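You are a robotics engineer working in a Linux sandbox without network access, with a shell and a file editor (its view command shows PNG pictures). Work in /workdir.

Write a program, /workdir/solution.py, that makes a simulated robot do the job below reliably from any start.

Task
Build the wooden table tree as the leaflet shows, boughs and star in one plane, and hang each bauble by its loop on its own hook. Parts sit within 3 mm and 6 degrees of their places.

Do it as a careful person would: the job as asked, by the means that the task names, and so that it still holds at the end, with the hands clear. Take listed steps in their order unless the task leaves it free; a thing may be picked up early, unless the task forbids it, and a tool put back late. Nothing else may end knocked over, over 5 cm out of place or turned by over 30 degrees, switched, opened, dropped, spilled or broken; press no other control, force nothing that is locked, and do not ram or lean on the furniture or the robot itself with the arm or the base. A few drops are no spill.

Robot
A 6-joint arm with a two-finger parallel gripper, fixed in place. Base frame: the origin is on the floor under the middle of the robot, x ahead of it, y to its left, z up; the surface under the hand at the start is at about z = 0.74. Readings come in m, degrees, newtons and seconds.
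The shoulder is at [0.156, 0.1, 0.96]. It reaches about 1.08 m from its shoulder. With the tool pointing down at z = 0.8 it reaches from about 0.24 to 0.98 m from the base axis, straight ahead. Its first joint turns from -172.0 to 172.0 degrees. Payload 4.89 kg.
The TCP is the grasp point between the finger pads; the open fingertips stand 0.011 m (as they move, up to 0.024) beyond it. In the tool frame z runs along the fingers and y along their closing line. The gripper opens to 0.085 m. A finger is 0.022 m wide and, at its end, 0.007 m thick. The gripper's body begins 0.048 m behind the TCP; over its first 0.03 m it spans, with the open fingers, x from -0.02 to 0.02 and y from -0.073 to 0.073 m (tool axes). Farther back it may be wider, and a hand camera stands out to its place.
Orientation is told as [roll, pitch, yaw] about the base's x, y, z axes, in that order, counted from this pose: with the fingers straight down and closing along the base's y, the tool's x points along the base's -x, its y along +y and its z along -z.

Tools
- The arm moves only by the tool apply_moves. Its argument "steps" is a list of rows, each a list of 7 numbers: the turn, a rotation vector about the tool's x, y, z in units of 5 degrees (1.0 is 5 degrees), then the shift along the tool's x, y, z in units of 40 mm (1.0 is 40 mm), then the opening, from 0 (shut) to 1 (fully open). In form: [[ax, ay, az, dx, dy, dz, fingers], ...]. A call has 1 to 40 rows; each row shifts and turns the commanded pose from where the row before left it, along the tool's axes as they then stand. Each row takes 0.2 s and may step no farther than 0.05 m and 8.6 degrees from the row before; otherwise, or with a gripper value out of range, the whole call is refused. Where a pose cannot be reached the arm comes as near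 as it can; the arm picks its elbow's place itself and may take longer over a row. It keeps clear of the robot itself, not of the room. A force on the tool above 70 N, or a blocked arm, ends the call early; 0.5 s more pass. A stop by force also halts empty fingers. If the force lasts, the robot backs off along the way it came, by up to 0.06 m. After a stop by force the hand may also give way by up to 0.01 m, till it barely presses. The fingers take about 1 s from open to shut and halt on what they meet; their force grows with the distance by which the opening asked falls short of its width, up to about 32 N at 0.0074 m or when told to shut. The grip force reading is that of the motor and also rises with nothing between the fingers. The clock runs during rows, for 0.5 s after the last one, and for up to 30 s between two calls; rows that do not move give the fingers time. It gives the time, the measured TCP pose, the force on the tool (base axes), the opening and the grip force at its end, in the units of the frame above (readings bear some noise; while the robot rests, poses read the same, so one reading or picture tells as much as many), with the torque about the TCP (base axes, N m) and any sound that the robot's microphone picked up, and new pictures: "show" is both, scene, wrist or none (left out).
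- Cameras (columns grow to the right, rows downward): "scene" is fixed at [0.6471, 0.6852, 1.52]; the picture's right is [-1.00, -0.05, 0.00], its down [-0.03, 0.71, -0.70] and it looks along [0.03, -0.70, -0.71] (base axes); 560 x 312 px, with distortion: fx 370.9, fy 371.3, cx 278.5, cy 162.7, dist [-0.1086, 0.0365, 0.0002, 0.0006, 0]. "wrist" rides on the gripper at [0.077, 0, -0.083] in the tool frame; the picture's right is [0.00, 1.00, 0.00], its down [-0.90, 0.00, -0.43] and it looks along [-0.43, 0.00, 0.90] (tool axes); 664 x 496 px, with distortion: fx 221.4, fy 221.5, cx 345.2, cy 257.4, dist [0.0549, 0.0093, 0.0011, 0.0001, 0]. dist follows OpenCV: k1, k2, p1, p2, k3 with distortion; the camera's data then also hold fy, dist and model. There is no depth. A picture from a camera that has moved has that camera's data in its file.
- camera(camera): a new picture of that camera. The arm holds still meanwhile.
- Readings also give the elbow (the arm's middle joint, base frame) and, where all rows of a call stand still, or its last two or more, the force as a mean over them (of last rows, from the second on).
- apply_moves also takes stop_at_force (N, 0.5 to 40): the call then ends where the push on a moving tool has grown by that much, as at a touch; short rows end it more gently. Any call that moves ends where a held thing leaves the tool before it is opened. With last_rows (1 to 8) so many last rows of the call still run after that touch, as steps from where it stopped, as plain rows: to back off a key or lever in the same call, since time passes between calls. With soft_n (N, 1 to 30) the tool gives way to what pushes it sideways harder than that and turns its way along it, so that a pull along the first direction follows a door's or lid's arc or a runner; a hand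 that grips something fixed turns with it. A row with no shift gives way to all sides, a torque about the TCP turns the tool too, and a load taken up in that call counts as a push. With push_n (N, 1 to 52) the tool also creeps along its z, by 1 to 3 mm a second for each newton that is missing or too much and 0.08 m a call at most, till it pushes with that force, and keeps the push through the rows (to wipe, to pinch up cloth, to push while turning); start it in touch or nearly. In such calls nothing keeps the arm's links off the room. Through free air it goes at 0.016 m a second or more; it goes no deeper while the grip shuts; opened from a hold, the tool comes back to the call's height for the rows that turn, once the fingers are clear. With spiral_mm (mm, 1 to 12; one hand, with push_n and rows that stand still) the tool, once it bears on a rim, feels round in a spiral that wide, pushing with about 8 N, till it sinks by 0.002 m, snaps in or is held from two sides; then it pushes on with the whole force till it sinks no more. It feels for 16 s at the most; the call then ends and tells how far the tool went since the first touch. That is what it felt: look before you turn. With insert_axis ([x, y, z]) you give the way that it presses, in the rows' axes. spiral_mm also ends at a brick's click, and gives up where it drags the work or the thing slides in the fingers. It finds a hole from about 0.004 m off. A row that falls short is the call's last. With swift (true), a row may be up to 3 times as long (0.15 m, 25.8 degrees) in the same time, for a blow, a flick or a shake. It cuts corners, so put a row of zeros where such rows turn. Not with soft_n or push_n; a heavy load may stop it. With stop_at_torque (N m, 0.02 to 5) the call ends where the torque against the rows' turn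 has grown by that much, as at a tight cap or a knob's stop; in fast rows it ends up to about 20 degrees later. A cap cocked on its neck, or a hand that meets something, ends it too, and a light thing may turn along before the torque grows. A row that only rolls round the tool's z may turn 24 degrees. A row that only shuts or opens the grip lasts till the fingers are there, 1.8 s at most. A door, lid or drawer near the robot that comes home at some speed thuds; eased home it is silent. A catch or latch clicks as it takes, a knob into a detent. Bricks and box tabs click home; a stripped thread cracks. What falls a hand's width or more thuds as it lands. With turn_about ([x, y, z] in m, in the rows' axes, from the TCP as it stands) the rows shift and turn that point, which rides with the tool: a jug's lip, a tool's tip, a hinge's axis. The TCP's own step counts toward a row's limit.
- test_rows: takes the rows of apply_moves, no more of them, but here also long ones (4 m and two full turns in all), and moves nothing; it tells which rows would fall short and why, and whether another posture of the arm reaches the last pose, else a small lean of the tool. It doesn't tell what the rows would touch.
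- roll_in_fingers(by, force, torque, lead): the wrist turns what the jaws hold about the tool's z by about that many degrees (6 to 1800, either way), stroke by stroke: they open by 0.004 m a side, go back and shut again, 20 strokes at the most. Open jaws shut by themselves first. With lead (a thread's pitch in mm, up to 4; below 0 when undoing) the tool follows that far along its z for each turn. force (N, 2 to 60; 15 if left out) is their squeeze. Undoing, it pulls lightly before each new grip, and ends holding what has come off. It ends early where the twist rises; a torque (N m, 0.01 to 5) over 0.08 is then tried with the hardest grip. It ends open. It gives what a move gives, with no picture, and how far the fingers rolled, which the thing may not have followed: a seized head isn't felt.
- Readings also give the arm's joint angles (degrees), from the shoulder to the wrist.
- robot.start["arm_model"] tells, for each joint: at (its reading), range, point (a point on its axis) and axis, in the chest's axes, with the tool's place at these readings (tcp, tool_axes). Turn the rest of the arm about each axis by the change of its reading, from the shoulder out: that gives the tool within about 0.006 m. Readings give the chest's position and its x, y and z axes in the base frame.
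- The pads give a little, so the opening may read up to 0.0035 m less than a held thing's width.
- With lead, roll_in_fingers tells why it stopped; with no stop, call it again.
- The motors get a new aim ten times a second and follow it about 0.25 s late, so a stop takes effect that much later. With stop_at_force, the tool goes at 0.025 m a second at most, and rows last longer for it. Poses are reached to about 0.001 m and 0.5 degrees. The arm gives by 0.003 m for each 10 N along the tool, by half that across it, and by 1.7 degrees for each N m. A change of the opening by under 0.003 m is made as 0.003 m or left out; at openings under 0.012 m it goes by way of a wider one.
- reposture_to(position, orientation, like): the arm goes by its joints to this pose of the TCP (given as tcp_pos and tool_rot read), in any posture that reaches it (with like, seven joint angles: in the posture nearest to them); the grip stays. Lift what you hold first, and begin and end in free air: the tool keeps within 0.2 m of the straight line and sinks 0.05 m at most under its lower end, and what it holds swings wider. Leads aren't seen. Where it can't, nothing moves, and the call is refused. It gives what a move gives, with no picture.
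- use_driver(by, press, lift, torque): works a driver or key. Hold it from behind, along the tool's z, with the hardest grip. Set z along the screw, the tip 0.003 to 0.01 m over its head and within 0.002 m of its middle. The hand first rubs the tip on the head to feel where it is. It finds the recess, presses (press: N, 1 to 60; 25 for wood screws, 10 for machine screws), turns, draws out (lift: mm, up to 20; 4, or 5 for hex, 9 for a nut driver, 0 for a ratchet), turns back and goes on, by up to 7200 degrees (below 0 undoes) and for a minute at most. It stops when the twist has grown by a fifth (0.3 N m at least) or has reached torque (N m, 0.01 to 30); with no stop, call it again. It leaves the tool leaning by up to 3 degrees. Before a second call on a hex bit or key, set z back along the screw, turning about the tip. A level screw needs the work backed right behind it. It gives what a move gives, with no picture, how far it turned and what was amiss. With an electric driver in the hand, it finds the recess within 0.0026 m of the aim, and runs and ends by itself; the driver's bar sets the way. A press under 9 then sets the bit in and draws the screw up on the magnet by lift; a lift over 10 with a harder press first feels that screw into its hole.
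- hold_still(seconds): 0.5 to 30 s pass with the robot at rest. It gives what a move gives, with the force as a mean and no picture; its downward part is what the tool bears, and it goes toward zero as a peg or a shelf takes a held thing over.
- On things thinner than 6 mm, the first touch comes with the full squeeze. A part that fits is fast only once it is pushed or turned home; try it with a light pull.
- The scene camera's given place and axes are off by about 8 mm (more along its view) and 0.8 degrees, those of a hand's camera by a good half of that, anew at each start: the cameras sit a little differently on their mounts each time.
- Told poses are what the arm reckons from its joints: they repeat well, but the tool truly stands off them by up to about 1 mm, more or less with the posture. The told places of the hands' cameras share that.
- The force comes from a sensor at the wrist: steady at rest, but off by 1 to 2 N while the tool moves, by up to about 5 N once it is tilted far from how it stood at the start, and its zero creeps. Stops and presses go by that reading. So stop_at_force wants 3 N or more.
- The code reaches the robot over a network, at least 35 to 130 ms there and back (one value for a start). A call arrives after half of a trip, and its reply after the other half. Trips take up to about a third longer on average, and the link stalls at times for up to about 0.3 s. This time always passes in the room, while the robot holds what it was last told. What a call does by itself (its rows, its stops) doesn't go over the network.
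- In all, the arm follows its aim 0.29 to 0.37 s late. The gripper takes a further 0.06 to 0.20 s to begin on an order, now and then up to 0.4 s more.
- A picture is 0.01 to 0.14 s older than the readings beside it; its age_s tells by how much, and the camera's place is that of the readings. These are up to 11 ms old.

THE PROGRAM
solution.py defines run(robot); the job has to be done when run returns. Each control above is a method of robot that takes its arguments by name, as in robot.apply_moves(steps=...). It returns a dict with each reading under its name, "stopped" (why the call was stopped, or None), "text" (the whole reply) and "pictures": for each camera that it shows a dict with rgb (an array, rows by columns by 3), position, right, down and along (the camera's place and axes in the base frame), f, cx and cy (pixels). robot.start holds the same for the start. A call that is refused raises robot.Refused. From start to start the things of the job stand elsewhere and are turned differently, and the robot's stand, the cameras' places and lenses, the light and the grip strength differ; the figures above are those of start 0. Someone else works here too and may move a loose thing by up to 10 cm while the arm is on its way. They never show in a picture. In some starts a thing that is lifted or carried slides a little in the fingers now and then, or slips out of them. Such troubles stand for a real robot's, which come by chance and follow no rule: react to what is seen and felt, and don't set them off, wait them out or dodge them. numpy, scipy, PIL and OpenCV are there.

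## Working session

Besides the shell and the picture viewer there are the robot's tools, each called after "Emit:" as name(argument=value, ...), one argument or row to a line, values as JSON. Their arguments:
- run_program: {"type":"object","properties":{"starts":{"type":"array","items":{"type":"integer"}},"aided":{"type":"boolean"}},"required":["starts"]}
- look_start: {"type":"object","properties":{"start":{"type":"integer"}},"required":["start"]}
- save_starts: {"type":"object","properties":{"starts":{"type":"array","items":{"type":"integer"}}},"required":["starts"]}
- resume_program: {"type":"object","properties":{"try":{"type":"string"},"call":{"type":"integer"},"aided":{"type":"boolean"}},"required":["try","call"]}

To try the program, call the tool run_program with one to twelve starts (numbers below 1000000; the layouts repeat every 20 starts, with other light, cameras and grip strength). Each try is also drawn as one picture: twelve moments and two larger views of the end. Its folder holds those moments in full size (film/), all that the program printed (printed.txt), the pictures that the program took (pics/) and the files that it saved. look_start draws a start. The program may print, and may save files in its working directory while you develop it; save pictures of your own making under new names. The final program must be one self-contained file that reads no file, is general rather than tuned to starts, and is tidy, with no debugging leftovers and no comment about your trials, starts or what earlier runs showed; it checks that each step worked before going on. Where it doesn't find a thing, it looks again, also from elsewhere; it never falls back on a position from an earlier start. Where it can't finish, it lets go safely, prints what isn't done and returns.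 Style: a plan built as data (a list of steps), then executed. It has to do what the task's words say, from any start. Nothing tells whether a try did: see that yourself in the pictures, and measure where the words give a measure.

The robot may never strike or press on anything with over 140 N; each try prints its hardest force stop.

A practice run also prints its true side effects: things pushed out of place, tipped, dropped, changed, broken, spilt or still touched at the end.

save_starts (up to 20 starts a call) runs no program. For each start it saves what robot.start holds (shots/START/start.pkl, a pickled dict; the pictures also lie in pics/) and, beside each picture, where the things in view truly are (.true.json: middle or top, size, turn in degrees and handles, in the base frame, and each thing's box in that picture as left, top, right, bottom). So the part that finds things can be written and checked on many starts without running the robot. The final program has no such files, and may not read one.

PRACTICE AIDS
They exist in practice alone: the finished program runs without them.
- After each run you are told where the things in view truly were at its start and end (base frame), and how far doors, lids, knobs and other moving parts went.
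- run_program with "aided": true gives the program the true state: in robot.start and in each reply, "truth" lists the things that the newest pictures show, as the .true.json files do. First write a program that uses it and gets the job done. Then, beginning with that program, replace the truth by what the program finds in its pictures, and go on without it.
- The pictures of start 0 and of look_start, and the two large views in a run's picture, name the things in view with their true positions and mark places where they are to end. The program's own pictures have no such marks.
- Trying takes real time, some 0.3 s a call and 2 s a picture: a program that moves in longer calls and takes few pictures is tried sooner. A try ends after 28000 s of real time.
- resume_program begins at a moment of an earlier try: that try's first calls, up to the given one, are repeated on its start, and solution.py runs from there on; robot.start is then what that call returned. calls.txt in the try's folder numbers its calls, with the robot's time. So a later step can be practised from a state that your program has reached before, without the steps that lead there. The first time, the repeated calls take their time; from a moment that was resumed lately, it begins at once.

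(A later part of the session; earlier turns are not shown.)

Emit:
run_program(
  starts=[120,121,122,123,124,125,126,127,128,129,130,131],
  aided=true,
)

```text
start 120: the program ran to its end; ended at 479 s after 138 calls; force stops 0; side effects: none; picture: runs/034_start120/film.png
truly, at the start (base frame, m): round tree foot middle [0.592, 0.003, 0.758], turned 9.0 degrees; stepped tree trunk middle [0.887, -0.088, 0.878], turned -131.0 degrees; tree star middle [0.521, -0.253, 0.802], turned -133.0 degrees; long fir bough middle [0.908, 0.205, 0.757], turned 148.0 degrees; looped red bauble middle [0.413, -0.109, 0.785], turned -133.0 degrees; looped red bauble middle [0.372, -0.153, 0.785], turned -133.0 degrees; medium fir bough middle [0.799, 0.151, 0.757], turned -26.0 degrees; looped silver bauble middle [0.454, -0.148, 0.785], turned -133.0 degrees; looped silver bauble middle [0.413, -0.192, 0.785], turned -133.0 degrees; short fir bough middle [0.716, 0.101, 0.757], turned -49.0 degrees; looped blue bauble middle [0.495, -0.187, 0.785], turned -133.0 degrees; looped blue bauble middle [0.453, -0.23, 0.785], turned -133.0 degrees; dimpled bauble board middle [0.454, -0.19, 0.753], turned -133.0 degrees; tree leaflet middle [0.724, -0.321, 0.873], turned -131.0 degrees
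truly, at the end (base frame, m): round tree foot middle [0.592, 0.002, 0.758], turned 8.0 degrees; stepped tree trunk middle [0.592, 0.002, 0.879], turned -82.0 degrees; tree star middle [0.65, -0.092, 0.747], turned 86.0 degrees; long fir bough middle [0.592, 0.002, 0.845], turned 98.0 degrees; looped red bauble middle [0.413, -0.109, 0.785], turned -133.0 degrees; looped red bauble middle [0.372, -0.153, 0.785], turned -133.0 degrees; medium fir bough middle [0.592, 0.003, 0.909], turned -82.0 degrees; looped silver bauble middle [0.454, -0.148, 0.785], turned -133.0 degrees; looped silver bauble middle [0.413, -0.192, 0.785], turned -133.0 degrees; short fir bough middle [0.592, 0.003, 0.973], turned 98.0 degrees; looped blue bauble middle [0.495, -0.187, 0.785], turned -133.0 degrees; looped blue bauble middle [0.453, -0.23, 0.785], turned -134.0 degrees; tree leaflet middle [0.724, -0.321, 0.873], turned -131.0 degrees; dimpled bauble board middle [0.454, -0.19, 0.753], turned -133.0 degrees; trunk holder block middle [0.887, -0.088, 0.755], turned -131.0 degrees
Setback: the star cannot be reached.
Setback: the star cannot be reached.
Setback: the star cannot be reached.
Setback: the star cannot be reached.
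Setback: the star cannot be reached.
Setback: the star cannot be reached.
Setback: the star cannot be reached.
Not done: star, red bauble 1, red bauble 2, silver bauble 1, silver bauble 2, blue bauble 1, blue bauble 2

start 121: the program ran to its end; ended at 569 s after 187 calls; force stops 0; side effects: none; picture: runs/034_start121/film.png
truly, at the start (base frame, m): round tree foot middle [0.526, 0.037, 0.758], turned -34.0 degrees; stepped tree trunk middle [0.888, 0.033, 0.878], turned -116.0 degrees; tree star middle [0.475, -0.221, 0.802], turned -138.0 degrees; long fir bough middle [0.888, 0.288, 0.757], turned -69.0 degrees; looped red bauble middle [0.378, -0.07, 0.785], turned -138.0 degrees; looped red bauble middle [0.333, -0.111, 0.785], turned -138.0 degrees; medium fir bough middle [0.807, 0.209, 0.757], turned -48.0 degrees; looped silver bauble middle [0.415, -0.112, 0.785], turned -138.0 degrees; looped silver bauble middle [0.371, -0.152, 0.785], turned -138.0 degrees; short fir bough middle [0.694, 0.175, 0.757], turned -84.0 degrees; looped blue bauble middle [0.453, -0.153, 0.785], turned -138.0 degrees; looped blue bauble middle [0.409, -0.193, 0.785], turned -138.0 degrees
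truly, at the end (base frame, m): round tree foot middle [0.526, 0.037, 0.758], turned -34.0 degrees; stepped tree trunk middle [0.526, 0.037, 0.879], turned -125.0 degrees; tree star middle [0.526, 0.037, 1.026], turned 146.0 degrees; long fir bough middle [0.526, 0.037, 0.845], turned -35.0 degrees; looped red bauble middle [0.423, 0.108, 0.81], turned -37.0 degrees; looped red bauble middle [0.628, -0.034, 0.81], turned 147.0 degrees; medium fir bough middle [0.526, 0.037, 0.909], turned -35.0 degrees; looped silver bauble middle [0.45, 0.09, 0.874], turned 146.0 degrees; looped silver bauble middle [0.601, -0.017, 0.875], turned -33.0 degrees; short fir bough middle [0.526, 0.037, 0.973], turned -36.0 degrees; looped blue bauble middle [0.476, 0.072, 0.938], turned 145.0 degrees; looped blue bauble middle [0.576, 0.002, 0.938], turned -33.0 degrees; dimpled bauble board middle [0.413, -0.153, 0.753], turned -138.0 degrees; tree leaflet middle [0.759, -0.269, 0.873], turned -144.0 degrees
The tree is built and its baubles hang.

start 122: the program ran to its end; ended at 563 s after 189 calls; force stops 0; side effects: none; picture: runs/034_start122/film.png
truly, at the start (base frame, m): round tree foot middle [0.62, -0.054, 0.758], turned -74.0 degrees; stepped tree trunk middle [0.805, 0.011, 0.878], turned -133.0 degrees; tree star middle [0.564, -0.31, 0.802], turned -135.0 degrees; long fir bough middle [0.856, 0.173, 0.757], turned -51.0 degrees; looped red bauble middle [0.459, -0.164, 0.785], turned -135.0 degrees; looped red bauble middle [0.416, -0.207, 0.785], turned -135.0 degrees; medium fir bough middle [0.77, 0.167, 0.757], turned -45.0 degrees; looped silver bauble middle [0.498, -0.204, 0.785], turned -135.0 degrees; looped silver bauble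 middle [0.456, -0.246, 0.785], turned -135.0 degrees; short fir bough middle [0.662, 0.164, 0.757], turned -59.0 degrees; looped blue bauble middle [0.538, -0.243, 0.785], turned -135.0 degrees; looped blue bauble middle [0.496, -0.286, 0.785], turned -135.0 degrees; trunk holder block middle [0.805, 0.011, 0.755], turned -133.0 degrees
truly, at the end (base frame, m): round tree foot middle [0.62, -0.054, 0.758], turned -74.0 degrees; stepped tree trunk middle [0.62, -0.054, 0.879], turned -73.0 degrees; tree star middle [0.62, -0.054, 1.026], turned 107.0 degrees; long fir bough middle [0.62, -0.054, 0.845], turned -73.0 degrees; looped red bauble middle [0.584, 0.066, 0.81], turned 107.0 degrees; looped red bauble middle [0.655, -0.173, 0.81], turned -73.0 degrees; medium fir bough middle [0.62, -0.054, 0.909], turned -73.0 degrees; looped silver bauble middle [0.593, 0.035, 0.874], turned 108.0 degrees; looped silver bauble middle [0.647, -0.143, 0.874], turned -71.0 degrees; short fir bough middle [0.62, -0.054, 0.973], turned -73.0 degrees; looped blue bauble middle [0.602, 0.004, 0.938], turned 107.0 degrees; looped blue bauble middle [0.637, -0.112, 0.938], turned -73.0 degrees; dimpled bauble board middle [0.498, -0.246, 0.753], turned -135.0 degrees; tree leaflet middle [0.796, -0.29, 0.873], turned -135.0 degrees; trunk holder block middle [0.805, 0.011, 0.755], turned -133.0 degrees
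Setback: the blue bauble 2's loop is off the line of its hook.
The tree is built and its baubles hang.

start 123: the program ran to its end; ended at 748 s after 212 calls; force stops 0; side effects: none; picture: runs/034_start123/film.png
truly, at the start (base frame, m): round tree foot middle [0.73, -0.077, 0.758], turned 106.0 degrees; stepped tree trunk middle [0.938, 0.016, 0.878], turned -138.0 degrees; tree star middle [0.569, -0.226, 0.802], turned -121.0 degrees; long fir bough middle [0.993, 0.191, 0.757], turned 107.0 degrees; looped red bauble middle [0.432, -0.11, 0.785], turned -121.0 degrees; looped red bauble middle [0.402, -0.162, 0.785], turned -121.0 degrees; medium fir bough middle [0.807, 0.197, 0.757], turned -50.0 degrees; looped silver bauble middle [0.48, -0.139, 0.785], turned -121.0 degrees; looped silver bauble middle [0.45, -0.19, 0.785], turned -121.0 degrees; short fir bough middle [0.627, 0.098, 0.757], turned 60.0 degrees; looped blue bauble middle [0.529, -0.167, 0.785], turned -121.0 degrees; looped blue bauble middle [0.498, -0.219, 0.785], turned -121.0 degrees; dimpled bauble board middle [0.49, -0.179, 0.753], turned -121.0 degrees
truly, at the end (base frame, m): round tree foot middle [0.73, -0.077, 0.758], turned 106.0 degrees; stepped tree trunk middle [0.73, -0.077, 0.879], turned -163.0 degrees; tree star middle [0.73, -0.077, 1.026], turned -164.0 degrees; long fir bough middle [0.73, -0.077, 0.845], turned -163.0 degrees; looped red bauble middle [0.61, -0.113, 0.81], turned -163.0 degrees; looped red bauble middle [0.849, -0.04, 0.81], turned -156.0 degrees; medium fir bough middle [0.73, -0.077, 0.909], turned 17.0 degrees; looped silver bauble middle [0.641, -0.104, 0.874], turned -164.0 degrees; looped silver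 bauble middle [0.818, -0.05, 0.874], turned 15.0 degrees; short fir bough middle [0.73, -0.077, 0.973], turned 17.0 degrees; looped blue bauble middle [0.788, -0.058, 0.938], turned 12.0 degrees; looped blue bauble middle [0.672, -0.094, 0.938], turned -164.0 degrees; tree leaflet middle [0.869, -0.274, 0.873], turned -135.0 degrees; dimpled bauble board middle [0.49, -0.179, 0.753], turned -121.0 degrees; trunk holder block middle [0.938, 0.016, 0.755], turned -138.0 degrees
Setback: the red bauble 2 cannot be brought to its place.
The tree is built and its baubles hang.

start 124: the program ran to its end; ended at 575 s after 185 calls; force stops 0; side effects: none; picture: runs/034_start124/film.png
truly, at the start (base frame, m): round tree foot middle [0.578, -0.181, 0.758], turned -24.0 degrees; stepped tree trunk middle [0.857, -0.097, 0.878], turned -136.0 degrees; tree star middle [0.509, -0.408, 0.802], turned -130.0 degrees; long fir bough middle [0.783, 0.116, 0.757], turned 138.0 degrees; looped red bauble middle [0.392, -0.272, 0.785], turned -130.0 degrees; looped red bauble middle [0.354, -0.318, 0.785], turned -130.0 degrees; medium fir bough middle [0.705, 0.085, 0.757], turned -63.0 degrees; looped silver bauble middle [0.435, -0.308, 0.785], turned -130.0 degrees; looped silver bauble middle [0.397, -0.354, 0.785], turned -130.0 degrees; short fir bough middle [0.664, -0.001, 0.757], turned -40.0 degrees; looped blue bauble middle [0.478, -0.343, 0.785], turned -130.0 degrees; looped blue bauble middle [0.44, -0.39, 0.785], turned -130.0 degrees
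truly, at the end (base frame, m): round tree foot middle [0.578, -0.181, 0.758], turned -24.0 degrees; stepped tree trunk middle [0.578, -0.181, 0.879], turned -114.0 degrees; tree star middle [0.578, -0.181, 1.026], turned 66.0 degrees; long fir bough middle [0.578, -0.181, 0.845], turned -113.0 degrees; looped red bauble middle [0.528, -0.295, 0.81], turned -115.0 degrees; looped red bauble middle [0.628, -0.067, 0.81], turned -113.0 degrees; medium fir bough middle [0.578, -0.181, 0.909], turned 66.0 degrees; looped silver bauble middle [0.54, -0.267, 0.874], turned -114.0 degrees; looped silver bauble middle [0.615, -0.096, 0.874], turned -112.0 degrees; short fir bough middle [0.578, -0.181, 0.973], turned 66.0 degrees; looped blue bauble middle [0.553, -0.237, 0.938], turned -115.0 degrees; looped blue bauble middle [0.602, -0.125, 0.938], turned 68.0 degrees; dimpled bauble board middle [0.439, -0.35, 0.753], turned -130.0 degrees; tree leaflet middle [0.761, -0.397, 0.873], turned -135.0 degrees
The tree is built and its baubles hang.

start 125: the program ran to its end; ended at 613 s after 197 calls; force stops 0; side effects: none; picture: runs/034_start125/film.png
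truly, at the start (base frame, m): round tree foot middle [0.33, -0.472, 0.758], turned 138.0 degrees; stepped tree trunk middle [0.524, -0.571, 0.878], turned -151.0 degrees; tree star middle [0.132, -0.665, 0.802], turned -173.0 degrees; long fir bough middle [0.723, -0.547, 0.757], turned -113.0 degrees; looped red bauble middle [0.14, -0.486, 0.785], turned -173.0 degrees; looped red bauble middle [0.08, -0.493, 0.785], turned -173.0 degrees; medium fir bough middle [0.63, -0.469, 0.757], turned -90.0 degrees; looped silver bauble middle [0.147, -0.542, 0.785], turned -173.0 degrees; looped silver bauble middle [0.087, -0.549, 0.785], turned -173.0 degrees; short fir bough middle [0.533, -0.404, 0.757], turned 72.0 degrees; looped blue bauble middle [0.154, -0.597, 0.785], turned -173.0 degrees; looped blue bauble middle [0.094, -0.605, 0.785], turned -173.0 degrees; dimpled bauble board middle [0.12, -0.574, 0.753], turned -173.0 degrees; tree leaflet middle [0.308, -0.819, 0.873], turned 180.0 degrees; trunk holder block middle [0.524, -0.571, 0.755], turned -151.0 degrees
truly, at the end (base frame, m): round tree foot middle [0.329, -0.472, 0.758], turned 138.0 degrees; stepped tree trunk middle [0.329, -0.472, 0.879], turned -133.0 degrees; tree star middle [0.33, -0.472, 1.026], turned -45.0 degrees; long fir bough middle [0.329, -0.472, 0.845], turned -43.0 degrees; looped red bauble middle [0.238, -0.387, 0.81], turned -49.0 degrees; looped red bauble middle [0.42, -0.557, 0.81], turned 132.0 degrees; medium fir bough middle [0.329, -0.472, 0.909], turned -43.0 degrees; looped silver bauble middle [0.262, -0.408, 0.874], turned 142.0 degrees; looped silver bauble middle [0.397, -0.535, 0.874], turned 134.0 degrees; short fir bough middle [0.329, -0.472,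 0.973], turned 136.0 degrees; looped blue bauble middle [0.285, -0.43, 0.938], turned 135.0 degrees; looped blue bauble middle [0.374, -0.514, 0.938], turned 135.0 degrees; dimpled bauble board middle [0.12, -0.574, 0.753], turned -173.0 degrees; trunk holder block middle [0.524, -0.571, 0.755], turned -151.0 degrees; tree leaflet middle [0.308, -0.819, 0.873], turned 180.0 degrees
Setback: stopped in row 6: the held thing left the tool; the commanded pose is now the measured one.
The tree is built and its baubles hang.

start 126: the program ran to its end; ended at 546 s after 184 calls; force stops 0; side effects: none; picture: runs/034_start126/film.png
truly, at the start (base frame, m): round tree foot middle [0.629, -0.082, 0.758], turned -87.0 degrees; stepped tree trunk middle [0.852, 0.022, 0.878], turned -142.0 degrees; tree star middle [0.487, -0.27, 0.802], turned -144.0 degrees; long fir bough middle [0.843, 0.248, 0.757], turned -41.0 degrees; looped red bauble middle [0.408, -0.109, 0.785], turned -144.0 degrees; looped red bauble middle [0.359, -0.144, 0.785], turned -144.0 degrees; medium fir bough middle [0.752, 0.176, 0.757], turned 124.0 degrees; looped silver bauble middle [0.441, -0.155, 0.785], turned -144.0 degrees; looped silver bauble middle [0.392, -0.19, 0.785], turned -144.0 degrees; short fir bough middle [0.692, 0.15, 0.757], turned -44.0 degrees; looped blue bauble middle [0.474, -0.2, 0.785], turned -144.0 degrees; looped blue bauble middle [0.425, -0.235, 0.785], turned -144.0 degrees; dimpled bauble board middle [0.434, -0.196, 0.753], turned -144.0 degrees; tree leaflet middle [0.781, -0.294, 0.873], turned -135.0 degrees
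truly, at the end (base frame, m): round tree foot middle [0.629, -0.082, 0.758], turned -87.0 degrees; stepped tree trunk middle [0.629, -0.082, 0.879], turned -177.0 degrees; tree star middle [0.628, -0.082, 1.026], turned 92.0 degrees; long fir bough middle [0.629, -0.082, 0.845], turned -88.0 degrees; looped red bauble middle [0.623, 0.042, 0.81], turned -91.0 degrees; looped red bauble middle [0.634, -0.207, 0.81], turned 82.0 degrees; medium fir bough middle [0.628, -0.082, 0.909], turned 92.0 degrees; looped silver bauble middle [0.625, 0.01, 0.874], turned 94.0 degrees; looped silver bauble middle [0.631, -0.176, 0.874], turned -86.0 degrees; short fir bough middle [0.629, -0.082, 0.973], turned -87.0 degrees; looped blue bauble middle [0.626, -0.022, 0.938], turned 91.0 degrees; looped blue bauble middle [0.632, -0.143, 0.938], turned -87.0 degrees; dimpled bauble board middle [0.434, -0.196, 0.753], turned -144.0 degrees; tree leaflet middle [0.781, -0.294, 0.873], turned -135.0 degrees
The tree is built and its baubles hang.

start 127: the program ran to its end; ended at 585 s after 185 calls; force stops 0; side effects: none; picture: runs/034_start127/film.png
truly, at the start (base frame, m): round tree foot middle [0.554, -0.084, 0.758], turned -19.0 degrees; stepped tree trunk middle [0.833, -0.005, 0.878], turned -152.0 degrees; tree star middle [0.475, -0.347, 0.802], turned -131.0 degrees; long fir bough middle [0.832, 0.209, 0.757], turned 111.0 degrees; looped red bauble middle [0.361, -0.209, 0.785], turned -131.0 degrees; looped red bauble middle [0.321, -0.254, 0.785], turned -131.0 degrees; medium fir bough middle [0.713, 0.158, 0.757], turned -32.0 degrees; looped silver bauble middle [0.403, -0.246, 0.785], turned -131.0 degrees; looped silver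 bauble middle [0.364, -0.291, 0.785], turned -131.0 degrees; short fir bough middle [0.654, 0.04, 0.757], turned -36.0 degrees; looped blue bauble middle [0.445, -0.282, 0.785], turned -131.0 degrees; looped blue bauble middle [0.406, -0.328, 0.785], turned -131.0 degrees; dimpled bauble board middle [0.405, -0.287, 0.753], turned -131.0 degrees; tree leaflet middle [0.73, -0.344, 0.873], turned -137.0 degrees
truly, at the end (base frame, m): round tree foot middle [0.555, -0.085, 0.758], turned -19.0 degrees; stepped tree trunk middle [0.555, -0.085, 0.879], turned -110.0 degrees; tree star middle [0.555, -0.085, 1.026], turned -110.0 degrees; long fir bough middle [0.555, -0.085, 0.845], turned -110.0 degrees; looped red bauble middle [0.513, -0.202, 0.81], turned -110.0 degrees; looped red bauble middle [0.598, 0.033, 0.81], turned -111.0 degrees; medium fir bough middle [0.555, -0.084, 0.909], turned 70.0 degrees; looped silver bauble middle [0.524, -0.172, 0.874], turned -110.0 degrees; looped silver bauble middle [0.587, 0.002, 0.874], turned -112.0 degrees; short fir bough middle [0.555, -0.085, 0.973], turned -110.0 degrees; looped blue bauble middle [0.576, -0.028, 0.938], turned 69.0 degrees; looped blue bauble middle [0.534, -0.141, 0.938], turned 65.0 degrees; dimpled bauble board middle [0.405, -0.287, 0.753], turned -131.0 degrees; tree leaflet middle [0.73, -0.344, 0.873], turned -137.0 degrees
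The tree is built and its baubles hang.

start 128: the program ran to its end; ended at 612 s after 193 calls; force stops 0; side effects: none; picture: runs/034_start128/film.png
truly, at the start (base frame, m): round tree foot middle [0.647, -0.014, 0.758], turned -138.0 degrees; stepped tree trunk middle [0.945, -0.034, 0.878], turned -142.0 degrees; tree star middle [0.488, -0.224, 0.802], turned -145.0 degrees; long fir bough middle [0.859, 0.256, 0.757], turned -52.0 degrees; looped red bauble middle [0.411, -0.062, 0.785], turned -145.0 degrees; looped red bauble middle [0.362, -0.097, 0.785], turned -145.0 degrees; medium fir bough middle [0.83, 0.171, 0.757], turned -55.0 degrees; looped silver bauble middle [0.443, -0.108, 0.785], turned -145.0 degrees; looped silver bauble middle [0.394, -0.142, 0.785], turned -145.0 degrees; short fir bough middle [0.692, 0.141, 0.757], turned -58.0 degrees; looped blue bauble middle [0.475, -0.154, 0.785], turned -145.0 degrees; looped blue bauble middle [0.426, -0.188, 0.785], turned -145.0 degrees; tree leaflet middle [0.746, -0.241, 0.873], turned -128.0 degrees; dimpled bauble board middle [0.435, -0.149, 0.753], turned -145.0 degrees
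truly, at the end (base frame, m): round tree foot middle [0.647, -0.014, 0.758], turned -138.0 degrees; stepped tree trunk middle [0.647, -0.014, 0.879], turned -48.0 degrees; tree star middle [0.647, -0.014, 1.026], turned -137.0 degrees; long fir bough middle [0.648, -0.014, 0.845], turned 42.0 degrees; looped red bauble middle [0.555, -0.098, 0.81], turned 41.0 degrees; looped red bauble middle [0.74, 0.07, 0.81], turned -135.0 degrees; medium fir bough middle [0.647, -0.014, 0.909], turned 42.0 degrees; looped silver bauble middle [0.578, -0.076, 0.874], turned -140.0 degrees; looped silver bauble middle [0.716, 0.048, 0.874], turned -136.0 degrees; short fir bough middle [0.647, -0.014, 0.973], turned 42.0 degrees; looped blue bauble middle [0.602, -0.054, 0.938], turned -140.0 degrees; looped blue bauble middle [0.693, 0.026, 0.938], turned 39.0 degrees; tree leaflet middle [0.746, -0.241, 0.873], turned -128.0 degrees; dimpled bauble board middle [0.435, -0.149, 0.753], turned -145.0 degrees
The tree is built and its baubles hang.

start 129: the program ran to its end; ended at 610 s after 188 calls; force stops 0; side effects: none; picture: runs/034_start129/film.png
truly, at the start (base frame, m): round tree foot middle [0.633, -0.119, 0.758], turned -68.0 degrees; stepped tree trunk middle [0.822, -0.041, 0.878], turned -130.0 degrees; tree star middle [0.539, -0.307, 0.802], turned -137.0 degrees; long fir bough middle [0.893, 0.156, 0.757], turned -38.0 degrees; looped red bauble middle [0.44, -0.158, 0.785], turned -137.0 degrees; looped red bauble middle [0.396, -0.199, 0.785], turned -137.0 degrees; medium fir bough middle [0.813, 0.114, 0.757], turned -29.0 degrees; looped silver bauble middle [0.478, -0.199, 0.785], turned -137.0 degrees; looped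 silver bauble middle [0.435, -0.24, 0.785], turned -137.0 degrees; short fir bough middle [0.581, 0.084, 0.757], turned 29.0 degrees; looped blue bauble middle [0.517, -0.24, 0.785], turned -137.0 degrees; looped blue bauble middle [0.473, -0.281, 0.785], turned -137.0 degrees; dimpled bauble board middle [0.476, -0.241, 0.753], turned -137.0 degrees; tree leaflet middle [0.796, -0.291, 0.873], turned -135.0 degrees
truly, at the end (base frame, m): round tree foot middle [0.633, -0.119, 0.758], turned -68.0 degrees; stepped tree trunk middle [0.633, -0.119, 0.879], turned -68.0 degrees; tree star middle [0.633, -0.119, 1.026], turned -158.0 degrees; long fir bough middle [0.633, -0.119, 0.845], turned 22.0 degrees; looped red bauble middle [0.517, -0.165, 0.81], turned -160.0 degrees; looped red bauble middle [0.748, -0.073, 0.81], turned 21.0 degrees; medium fir bough middle [0.633, -0.119, 0.909], turned 22.0 degrees; looped silver bauble middle [0.546, -0.153, 0.874], turned -162.0 degrees; looped silver bauble middle [0.719, -0.085, 0.874], turned 20.0 degrees; short fir bough middle [0.633, -0.119, 0.973], turned 22.0 degrees; looped blue bauble middle [0.689, -0.096, 0.939], turned 15.0 degrees; looped blue bauble middle [0.576, -0.141, 0.938], turned -160.0 degrees; dimpled bauble board middle [0.476, -0.241, 0.753], turned -137.0 degrees; tree leaflet middle [0.796, -0.291, 0.873], turned -135.0 degrees; trunk holder block middle [0.822, -0.041, 0.755], turned -130.0 degrees
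The tree is built and its baubles hang.

start 130: the program ran to its end; ended at 607 s after 192 calls; force stops 0; side effects: none; picture: runs/034_start130/film.png
truly, at the start (base frame, m): round tree foot middle [0.554, -0.127, 0.758], turned -51.0 degrees; stepped tree trunk middle [0.899, -0.095, 0.878], turned -107.0 degrees; tree star middle [0.453, -0.309, 0.802], turned -135.0 degrees; long fir bough middle [0.965, 0.092, 0.757], turned -46.0 degrees; looped red bauble middle [0.349, -0.163, 0.785], turned -135.0 degrees; looped red bauble middle [0.306, -0.205, 0.785], turned -135.0 degrees; medium fir bough middle [0.782, 0.117, 0.757], turned 164.0 degrees; looped silver bauble middle [0.388, -0.202, 0.785], turned -135.0 degrees; looped silver bauble middle [0.346, -0.245, 0.785], turned -135.0 degrees; short fir bough middle [0.715, 0.008, 0.757], turned -36.0 degrees; looped blue bauble middle [0.428, -0.242, 0.785], turned -135.0 degrees; looped blue bauble middle [0.386, -0.284, 0.785], turned -135.0 degrees; dimpled bauble board middle [0.388, -0.244, 0.753], turned -135.0 degrees
truly, at the end (base frame, m): round tree foot middle [0.553, -0.127, 0.758], turned -51.0 degrees; tree star middle [0.553, -0.127, 1.026], turned -140.0 degrees; long fir bough middle [0.553, -0.127, 0.845], turned 38.0 degrees; looped red bauble middle [0.456, -0.205, 0.81], turned -146.0 degrees; medium fir bough middle [0.554, -0.127, 0.909], turned -142.0 degrees; looped silver bauble middle [0.481, -0.186, 0.875], turned -142.0 degrees; short fir bough middle [0.554, -0.127, 0.973], turned -141.0 degrees; looped blue bauble middle [0.506, -0.165, 0.938], turned -142.0 degrees; dimpled bauble board middle [0.387, -0.244, 0.753], turned -135.0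 degrees; tree leaflet middle [0.737, -0.366, 0.873], turned -139.0 degrees
The tree is built and its baubles hang.

start 131: the program ran to its end; ended at 539 s after 183 calls; force stops 0; side effects: none; picture: runs/034_start131/film.png
truly, at the start (base frame, m): round tree foot middle [0.653, -0.209, 0.758], turned 177.0 degrees; stepped tree trunk middle [0.888, -0.113, 0.878], turned -172.0 degrees; tree star middle [0.526, -0.384, 0.802], turned -137.0 degrees; long fir bough middle [0.942, 0.04, 0.757], turned -55.0 degrees; looped red bauble middle [0.428, -0.234, 0.785], turned -137.0 degrees; looped red bauble middle [0.384, -0.275, 0.785], turned -137.0 degrees; medium fir bough middle [0.761, 0.076, 0.757], turned -45.0 degrees; looped silver bauble middle [0.466, -0.275, 0.785], turned -137.0 degrees; looped silver bauble middle [0.422, -0.316, 0.785], turned -137.0 degrees; short fir bough middle [0.696, 0.013, 0.757], turned 168.0 degrees; looped blue bauble middle [0.504, -0.316, 0.785], turned -137.0 degrees; looped blue bauble middle [0.46, -0.357, 0.785], turned -137.0 degrees; trunk holder block middle [0.888, -0.113, 0.755], turned -172.0 degrees
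truly, at the end (base frame, m): round tree foot middle [0.653, -0.209, 0.758], turned 177.0 degrees; stepped tree trunk middle [0.653, -0.209, 0.879], turned 176.0 degrees; tree star middle [0.653, -0.209, 1.026], turned 85.0 degrees; long fir bough middle [0.654, -0.209, 0.845], turned -94.0 degrees; looped red bauble middle [0.662, -0.085, 0.81], turned 86.0 degrees; looped red bauble middle [0.645, -0.334, 0.81], turned -103.0 degrees; medium fir bough middle [0.654, -0.209, 0.909], turned -94.0 degrees; looped silver bauble middle [0.66, -0.117, 0.874], turned 86.0 degrees; looped silver bauble middle [0.647, -0.302, 0.874], turned -94.0 degrees; short fir bough middle [0.654, -0.209, 0.973], turned 85.0 degrees; looped blue bauble middle [0.658, -0.148, 0.938], turned 86.0 degrees; looped blue bauble middle [0.649, -0.27, 0.938], turned -97.0 degrees; dimpled bauble board middle [0.463, -0.317, 0.753], turned -137.0 degrees; tree leaflet middle [0.774, -0.431, 0.873], turned -136.0 degrees
The tree is built and its baubles hang.
```

```bash
cd /workdir; grep -n -A62 '== take star' runs/034_start120/trace.txt | cut -c1-200 | head -100; grep -h '~~' runs/034*/trace.txt | head
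```

```text
192:== take star after #92
193-  way seat star cost 0.08 lean 25 grip [ 0.  0. 56.] att [0. 0. 0.] 0.0s
194-    #93 t=292.6 19r {'show': 'wrist'} [ 486.8 -222.8  871.6] F[0.8, -0.4, -0.2] gap 0.0338   
195-    #94 t=294.2 4r {'show': 'wrist'} [ 520.3 -253.9  871.7] F[0.8, -0.1, -0.3] gap 0.0338   
196-  fit48 STAR v2 sup 0.85 moved [-0.41 -0.48 -0.06] [ 0.01 -0.13 -0.15] -> [ 520.05 -253.15  765.94] yaw -133.62 up [0.08 0.1 ]
197-    #95 t=298.2 15r {'stop_at_force': 3.5, 'show': 'wrist'} [ 520.4 -253.   822.7] F[1.0, 0.2, -0.1] gap 0.0338   
198-  fit49 STAR v1 sup 0.83 moved [0.32 0.04 0.3 ] [ 0.12 -0.25  0.18] -> [ 519.86 -253.41  766.24] yaw -133.44 up [0.16 0.36]
199-  fit50 STAR v3 sup 0.87 moved [0.18 0.03 0.13] [ 0.09 -0.26 -0.03] -> [ 519.94 -253.3   766.07] yaw -133.65 up [0.2  0.36]
200-    #96 t=300.0 2r  [ 520.5 -253.1  822.7] F[0.7, 0.3, -0.3] gap 0.0141   
201-    #97 t=302.0 6r  [ 520.  -252.6  872.4] F[1.4, -0.6, -0.5] gap 0.0141   
202-== seat star after #97
203-  way seat star cost 0.04 lean 26 grip [-0.14  0.   56.64] att [0. 0. 0.] 0.0s
204-    #98 t=309.6 33r {'show': 'wrist'} [ 638.7    8.  1096.3] F[-1.0, 0.0, -1.5] gap 0.0141   
205-    #99 t=311.7 6r {'show': 'wrist'} [ 516.6   -8.5 1098.8] F[-0.7, 0.2, -1.9] gap 0.0141   
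206-  fit51 STAR v2 sup 0.62 moved [ 0.69  0.99 -0.59] [-0.01  1.11 -0.78] -> [25.47 -0.99 51.25] yaw 0.86 up [-23.74   0.  ]
207-  fit52 STAR v2 sup 0.66 moved [-0.81  0.92 -0.43] [-0.04  1.02 -0.53] -> [25.96 -0.92 48.73] yaw 0.58 up [-22.73  -0.03]
208-  load  [ 0.69  0.99 -0.59] [-0.01  1.11 -0.78]
209-  fit53 TRUNK v2 sup 0.77 moved [0.   0.1  0.31] [-0.03  0.03 -0.06] -> [590.52   0.82 746.05] yaw 97.74 up [0.11 0.12]
210-  way seat star cost 0.04 lean 24 grip [-1.93 -1.02 57.19] att [0. 0. 0.] 0.0s
211-    #100 t=314.4 4r  [ 592.4   -0.  1099.5] F[-1.3, -0.5, -1.4] gap 0.0141   
212-    #101 t=316.1 5r {'stop_at_force': 3.5} [ 592.4   -0.3 1077. ] F[-0.6, -0.5, -1.3] gap 0.0141   
213-    #102 t=317.5 3r {'show': 'wrist'} [ 592.4   -0.3 1077. ] F[-0.5, -0.3, -1.1] gap 0.0141   
214-  fit54 STAR v1 sup 0.72 moved [ 0.03  0.29 -0.07] [ 0.11  0.21 -0.19] -> [25.53 -1.29 51.3 ] yaw 1.07 up [-23.56   0.12]
215-  fit55 STAR v1 sup 0.70 moved [-0.08 -0.26 -0.37] [-0.39 -1.15 -0.52] -> [26.22 -0.73 48.25] yaw 1.41 up [-22.59  -0.41]
216-  load  [ 0.03  0.29 -0.07] [ 0.11  0.21 -0.19]
217-    #103 t=319.2 2r  [ 592.2   -0.2 1073. ] F[-0.8, -0.3, -0.7] gap 0.0141   
218-    #104 t=320.4 2r  [ 593.3   -0.4 1071.8] F[-0.8, -0.8, -1.2] gap 0.0141   
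219-    #105 t=323.0 9r {'stop_at_force': 5.0} [ 593.6   -1.1 1064.2] F[-0.6, -0.5, -0.1] gap 0.0141 stopped in row 9: the force on the tool changed by as much as was asked; the commanded pose now lie
220-    #106 t=324.1 4r {'stop_at_force': 5.0} [ 593.8   -1.2 1064. ] F[-0.2, -0.8, 0.3] gap 0.0141 stopped in row 3: the force on the tool changed by as much as was asked; the commanded pose now lies
221-    #107 t=325.5 3r {'show': 'wrist'} [ 593.8   -1.2 1064.1] F[-0.5, -0.9, -0.4] gap 0.0141   
222-  fit56 STAR v1 sup 0.71 moved [-0.06  0.32  0.04] [-0.01  0.07 -0.12] -> [25.47 -1.61 51.29] yaw 1.20 up [-23.49   0.11]
223-  fit57 STAR v1 sup 0.64 moved [ 2.42 -1.04  0.11] [-1.21 -1.6   0.54] -> [21.9  -0.2  49.24] yaw 0.45 up [-19.46  -1.11]
224-  load  [-0.06  0.32  0.04] [-0.01  0.07 -0.12]
225-    #108 t=328.8 9r  [ 593.3   -0.  1064. ] F[-0.5, -1.4, 3.1] gap 0.0141   
226-    #109 t=329.9 4r {'stop_at_force': 5.0} [ 593.6   -0.3 1063.2] F[-0.3, -1.6, -1.8] gap 0.0141 stopped in row 3: the force on the tool changed by as much as was asked; the commanded pose now lie
227-    #110 t=331.3 3r {'show': 'wrist'} [ 593.4   -0.5 1064.1] F[-0.4, -1.6, -1.7] gap 0.0141   
228-  fit58 STAR v1 sup 0.59 moved [ 0.13 -0.34 -0.05] [ 0.23  0.14 -0.17] -> [25.6  -1.27 51.28] yaw 1.38 up [-23.37   0.34]
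229-  fit59 STAR v1 sup 0.57 moved [ 0.66 -0.35 -0.49] [ 0.23 -0.49 -0.19] -> [25.85 -1.25 50.56] yaw 1.42 up [-23.94   0.33]
230-  load  [ 0.13 -0.34 -0.05] [ 0.23  0.14 -0.17]
231-    #111 t=334.4 9r  [ 593.1   -1.1 1063.2] F[-0.1, -1.5, 1.9] gap 0.0141   
232-    #112 t=335.7 3r {'stop_at_force': 7.5} [ 593.4   -1.6 1062.3] F[-1.0, -1.5, -1.7] gap 0.0141 stopped in row 3: the force on the tool changed by as much as was asked; the commanded pose now lie
233-    #113 t=337.1 3r {'show': 'wrist'} [ 593.6   -1.5 1062.6] F[-1.0, -1.2, -1.8] gap 0.0141   
234-  fit60 STAR v1 sup 0.59 moved [ 0.03 -0.89  0.05] [-1.13 -0.1  -0.02] -> [25.59 -0.38 51.24] yaw 1.40 up [-23.43  -0.79]
235-  fit61 STAR v1 sup 0.73 moved [ 0.49  0.3  -1.09] [ 0.55 -1.5   0.93] -> [23.41 -1.56 63.99] yaw 0.36 up [-14.61   0.87]
236-  load  [ 0.03 -0.89  0.05] [-1.13 -0.1  -0.02]
237-    #114 t=340.2 9r  [ 594.6   -1.  1061.6] F[-0.9, -1.4, 2.0] gap 0.0141   
238-    #115 t=341.7 3r {'stop_at_force': 10.0} [ 594.7   -1.4 1059.9] F[-0.3, -2.5, -0.6] gap 0.0141 stopped in row 3: the force on the tool changed by as much as was asked; the commanded pose now li
239-    #116 t=343.1 3r {'show': 'wrist'} [ 594.7   -1.3 1060.1] F[-0.4, -2.5, -1.1] gap 0.0141   
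240-  fit62 STAR v1 sup 0.58 moved [ 0.22  0.12 -0.07] [0.01 0.04 0.61] -> [25.82 -0.49 51.21] yaw 0.73 up [-23.4   -0.78]
241-  fit63 STAR v1 sup 0.69 moved [-0.88  0.13 -0.72] [-0.01 -0.51  0.46] -> [27.13 -0.52 48.8 ] yaw 0.92 up [-26.06  -0.81]
242-  load  [2.41 0.17 1.59] [ 0.04 -2.91  0.42]
243-    #117 t=346.3 9r  [ 593.8    1.5 1060.7] F[0.0, -2.2, 3.6] gap 0.0141   
244-    #118 t=347.7 3r {'stop_at_force': 15.0} [ 594.     1.4 1054.5] F[0.0, -4.3, 15.1] gap 0.0141   
245-    #119 t=349.1 3r {'show': 'wrist'} [ 594.     1.4 1054.5] F[0.0, -4.3, 14.9] gap 0.0141   
246-  fit64 STAR v1 sup 0.47 moved [-0.03 -0.07 -0.05] [-0.18 -0.01  0.18] -> [27.13 -0.44 48.86] yaw 0.71 up [-26.07  -0.99]
247-  fit65 STAR v1 sup 0.79 moved [-0.44  0.15  0.01] [0.24 0.54 0.02] -> [28.08 -0.67 57.31] yaw 0.90 up [-25.58  -0.56]
248-  load SLID [-3.03  0.23 -8.01] [0.24 0.54 0.02]
249-== let_go star after #119
250-    #120 t=352.0 2r  [ 594.    1. 1055.] F[-0.8, -0.2, -1.0] gap 0.0346   
251-    #121 t=354.4 8r {'show': 'wrist'} [ 590.    29.5 1100.9] F[-0.6, -0.4, -1.8] gap 0.0346   
252-    #122 t=358.0 14r {'show': 'wrist'} [ 579.4   -1.7 1179. ] F[0.7, -0.1, -1.9] gap 0.0346   
253-    #123 t=360.4 8r {'show': 'wrist'} [ 581.6    8.2 1178.3] F[-0.3, -0.3, -1.6] gap 0.0346   
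254-  fit66 TRUNK v2 sup 0.68 moved [ 0.28 -0.02  0.  ] [ 0.   -0.04  0.  ] -> [590.51   1.1  746.05] yaw 97.74 up [0.11 0.09]
--
285:== take star after #138
286-  way lay star None 0.0s
287-!! take: the star cannot be reached
288-  way seat star None 0.0s
289-  way lay star None 0.0s
290:== take star after #138
291-  way lay star None 0.0s
292-!! take: the star cannot be reached
293-  way seat star None 0.0s
294-  way lay star None 0.0s
295:== take star after #138
296-  way lay star None 0.0s
297-!! take: the star cannot be reached
298-  way seat star None 0.0s
299-  way lay star None 0.0s
300:== take star after #138
301-  way lay star None 0.0s
302-!! take: the star cannot be reached
303-  way seat star None 0.0s
304-  way lay star None 0.0s
305:== take star after #138
306-  way lay star None 0.0s
307-!! take: the star cannot be reached
308-  way seat star None 0.0s
309-  way lay star None 0.0s
310:== take star after #138
311-  way lay star None 0.0s
312-!! take: the star cannot be reached
313-  way seat star None 0.0s
314-  way lay star None 0.0s
315:== take star after #138
316-  way lay star None 0.0s
317-!! take: the star cannot be reached
318-real 845s cpu 134s
```

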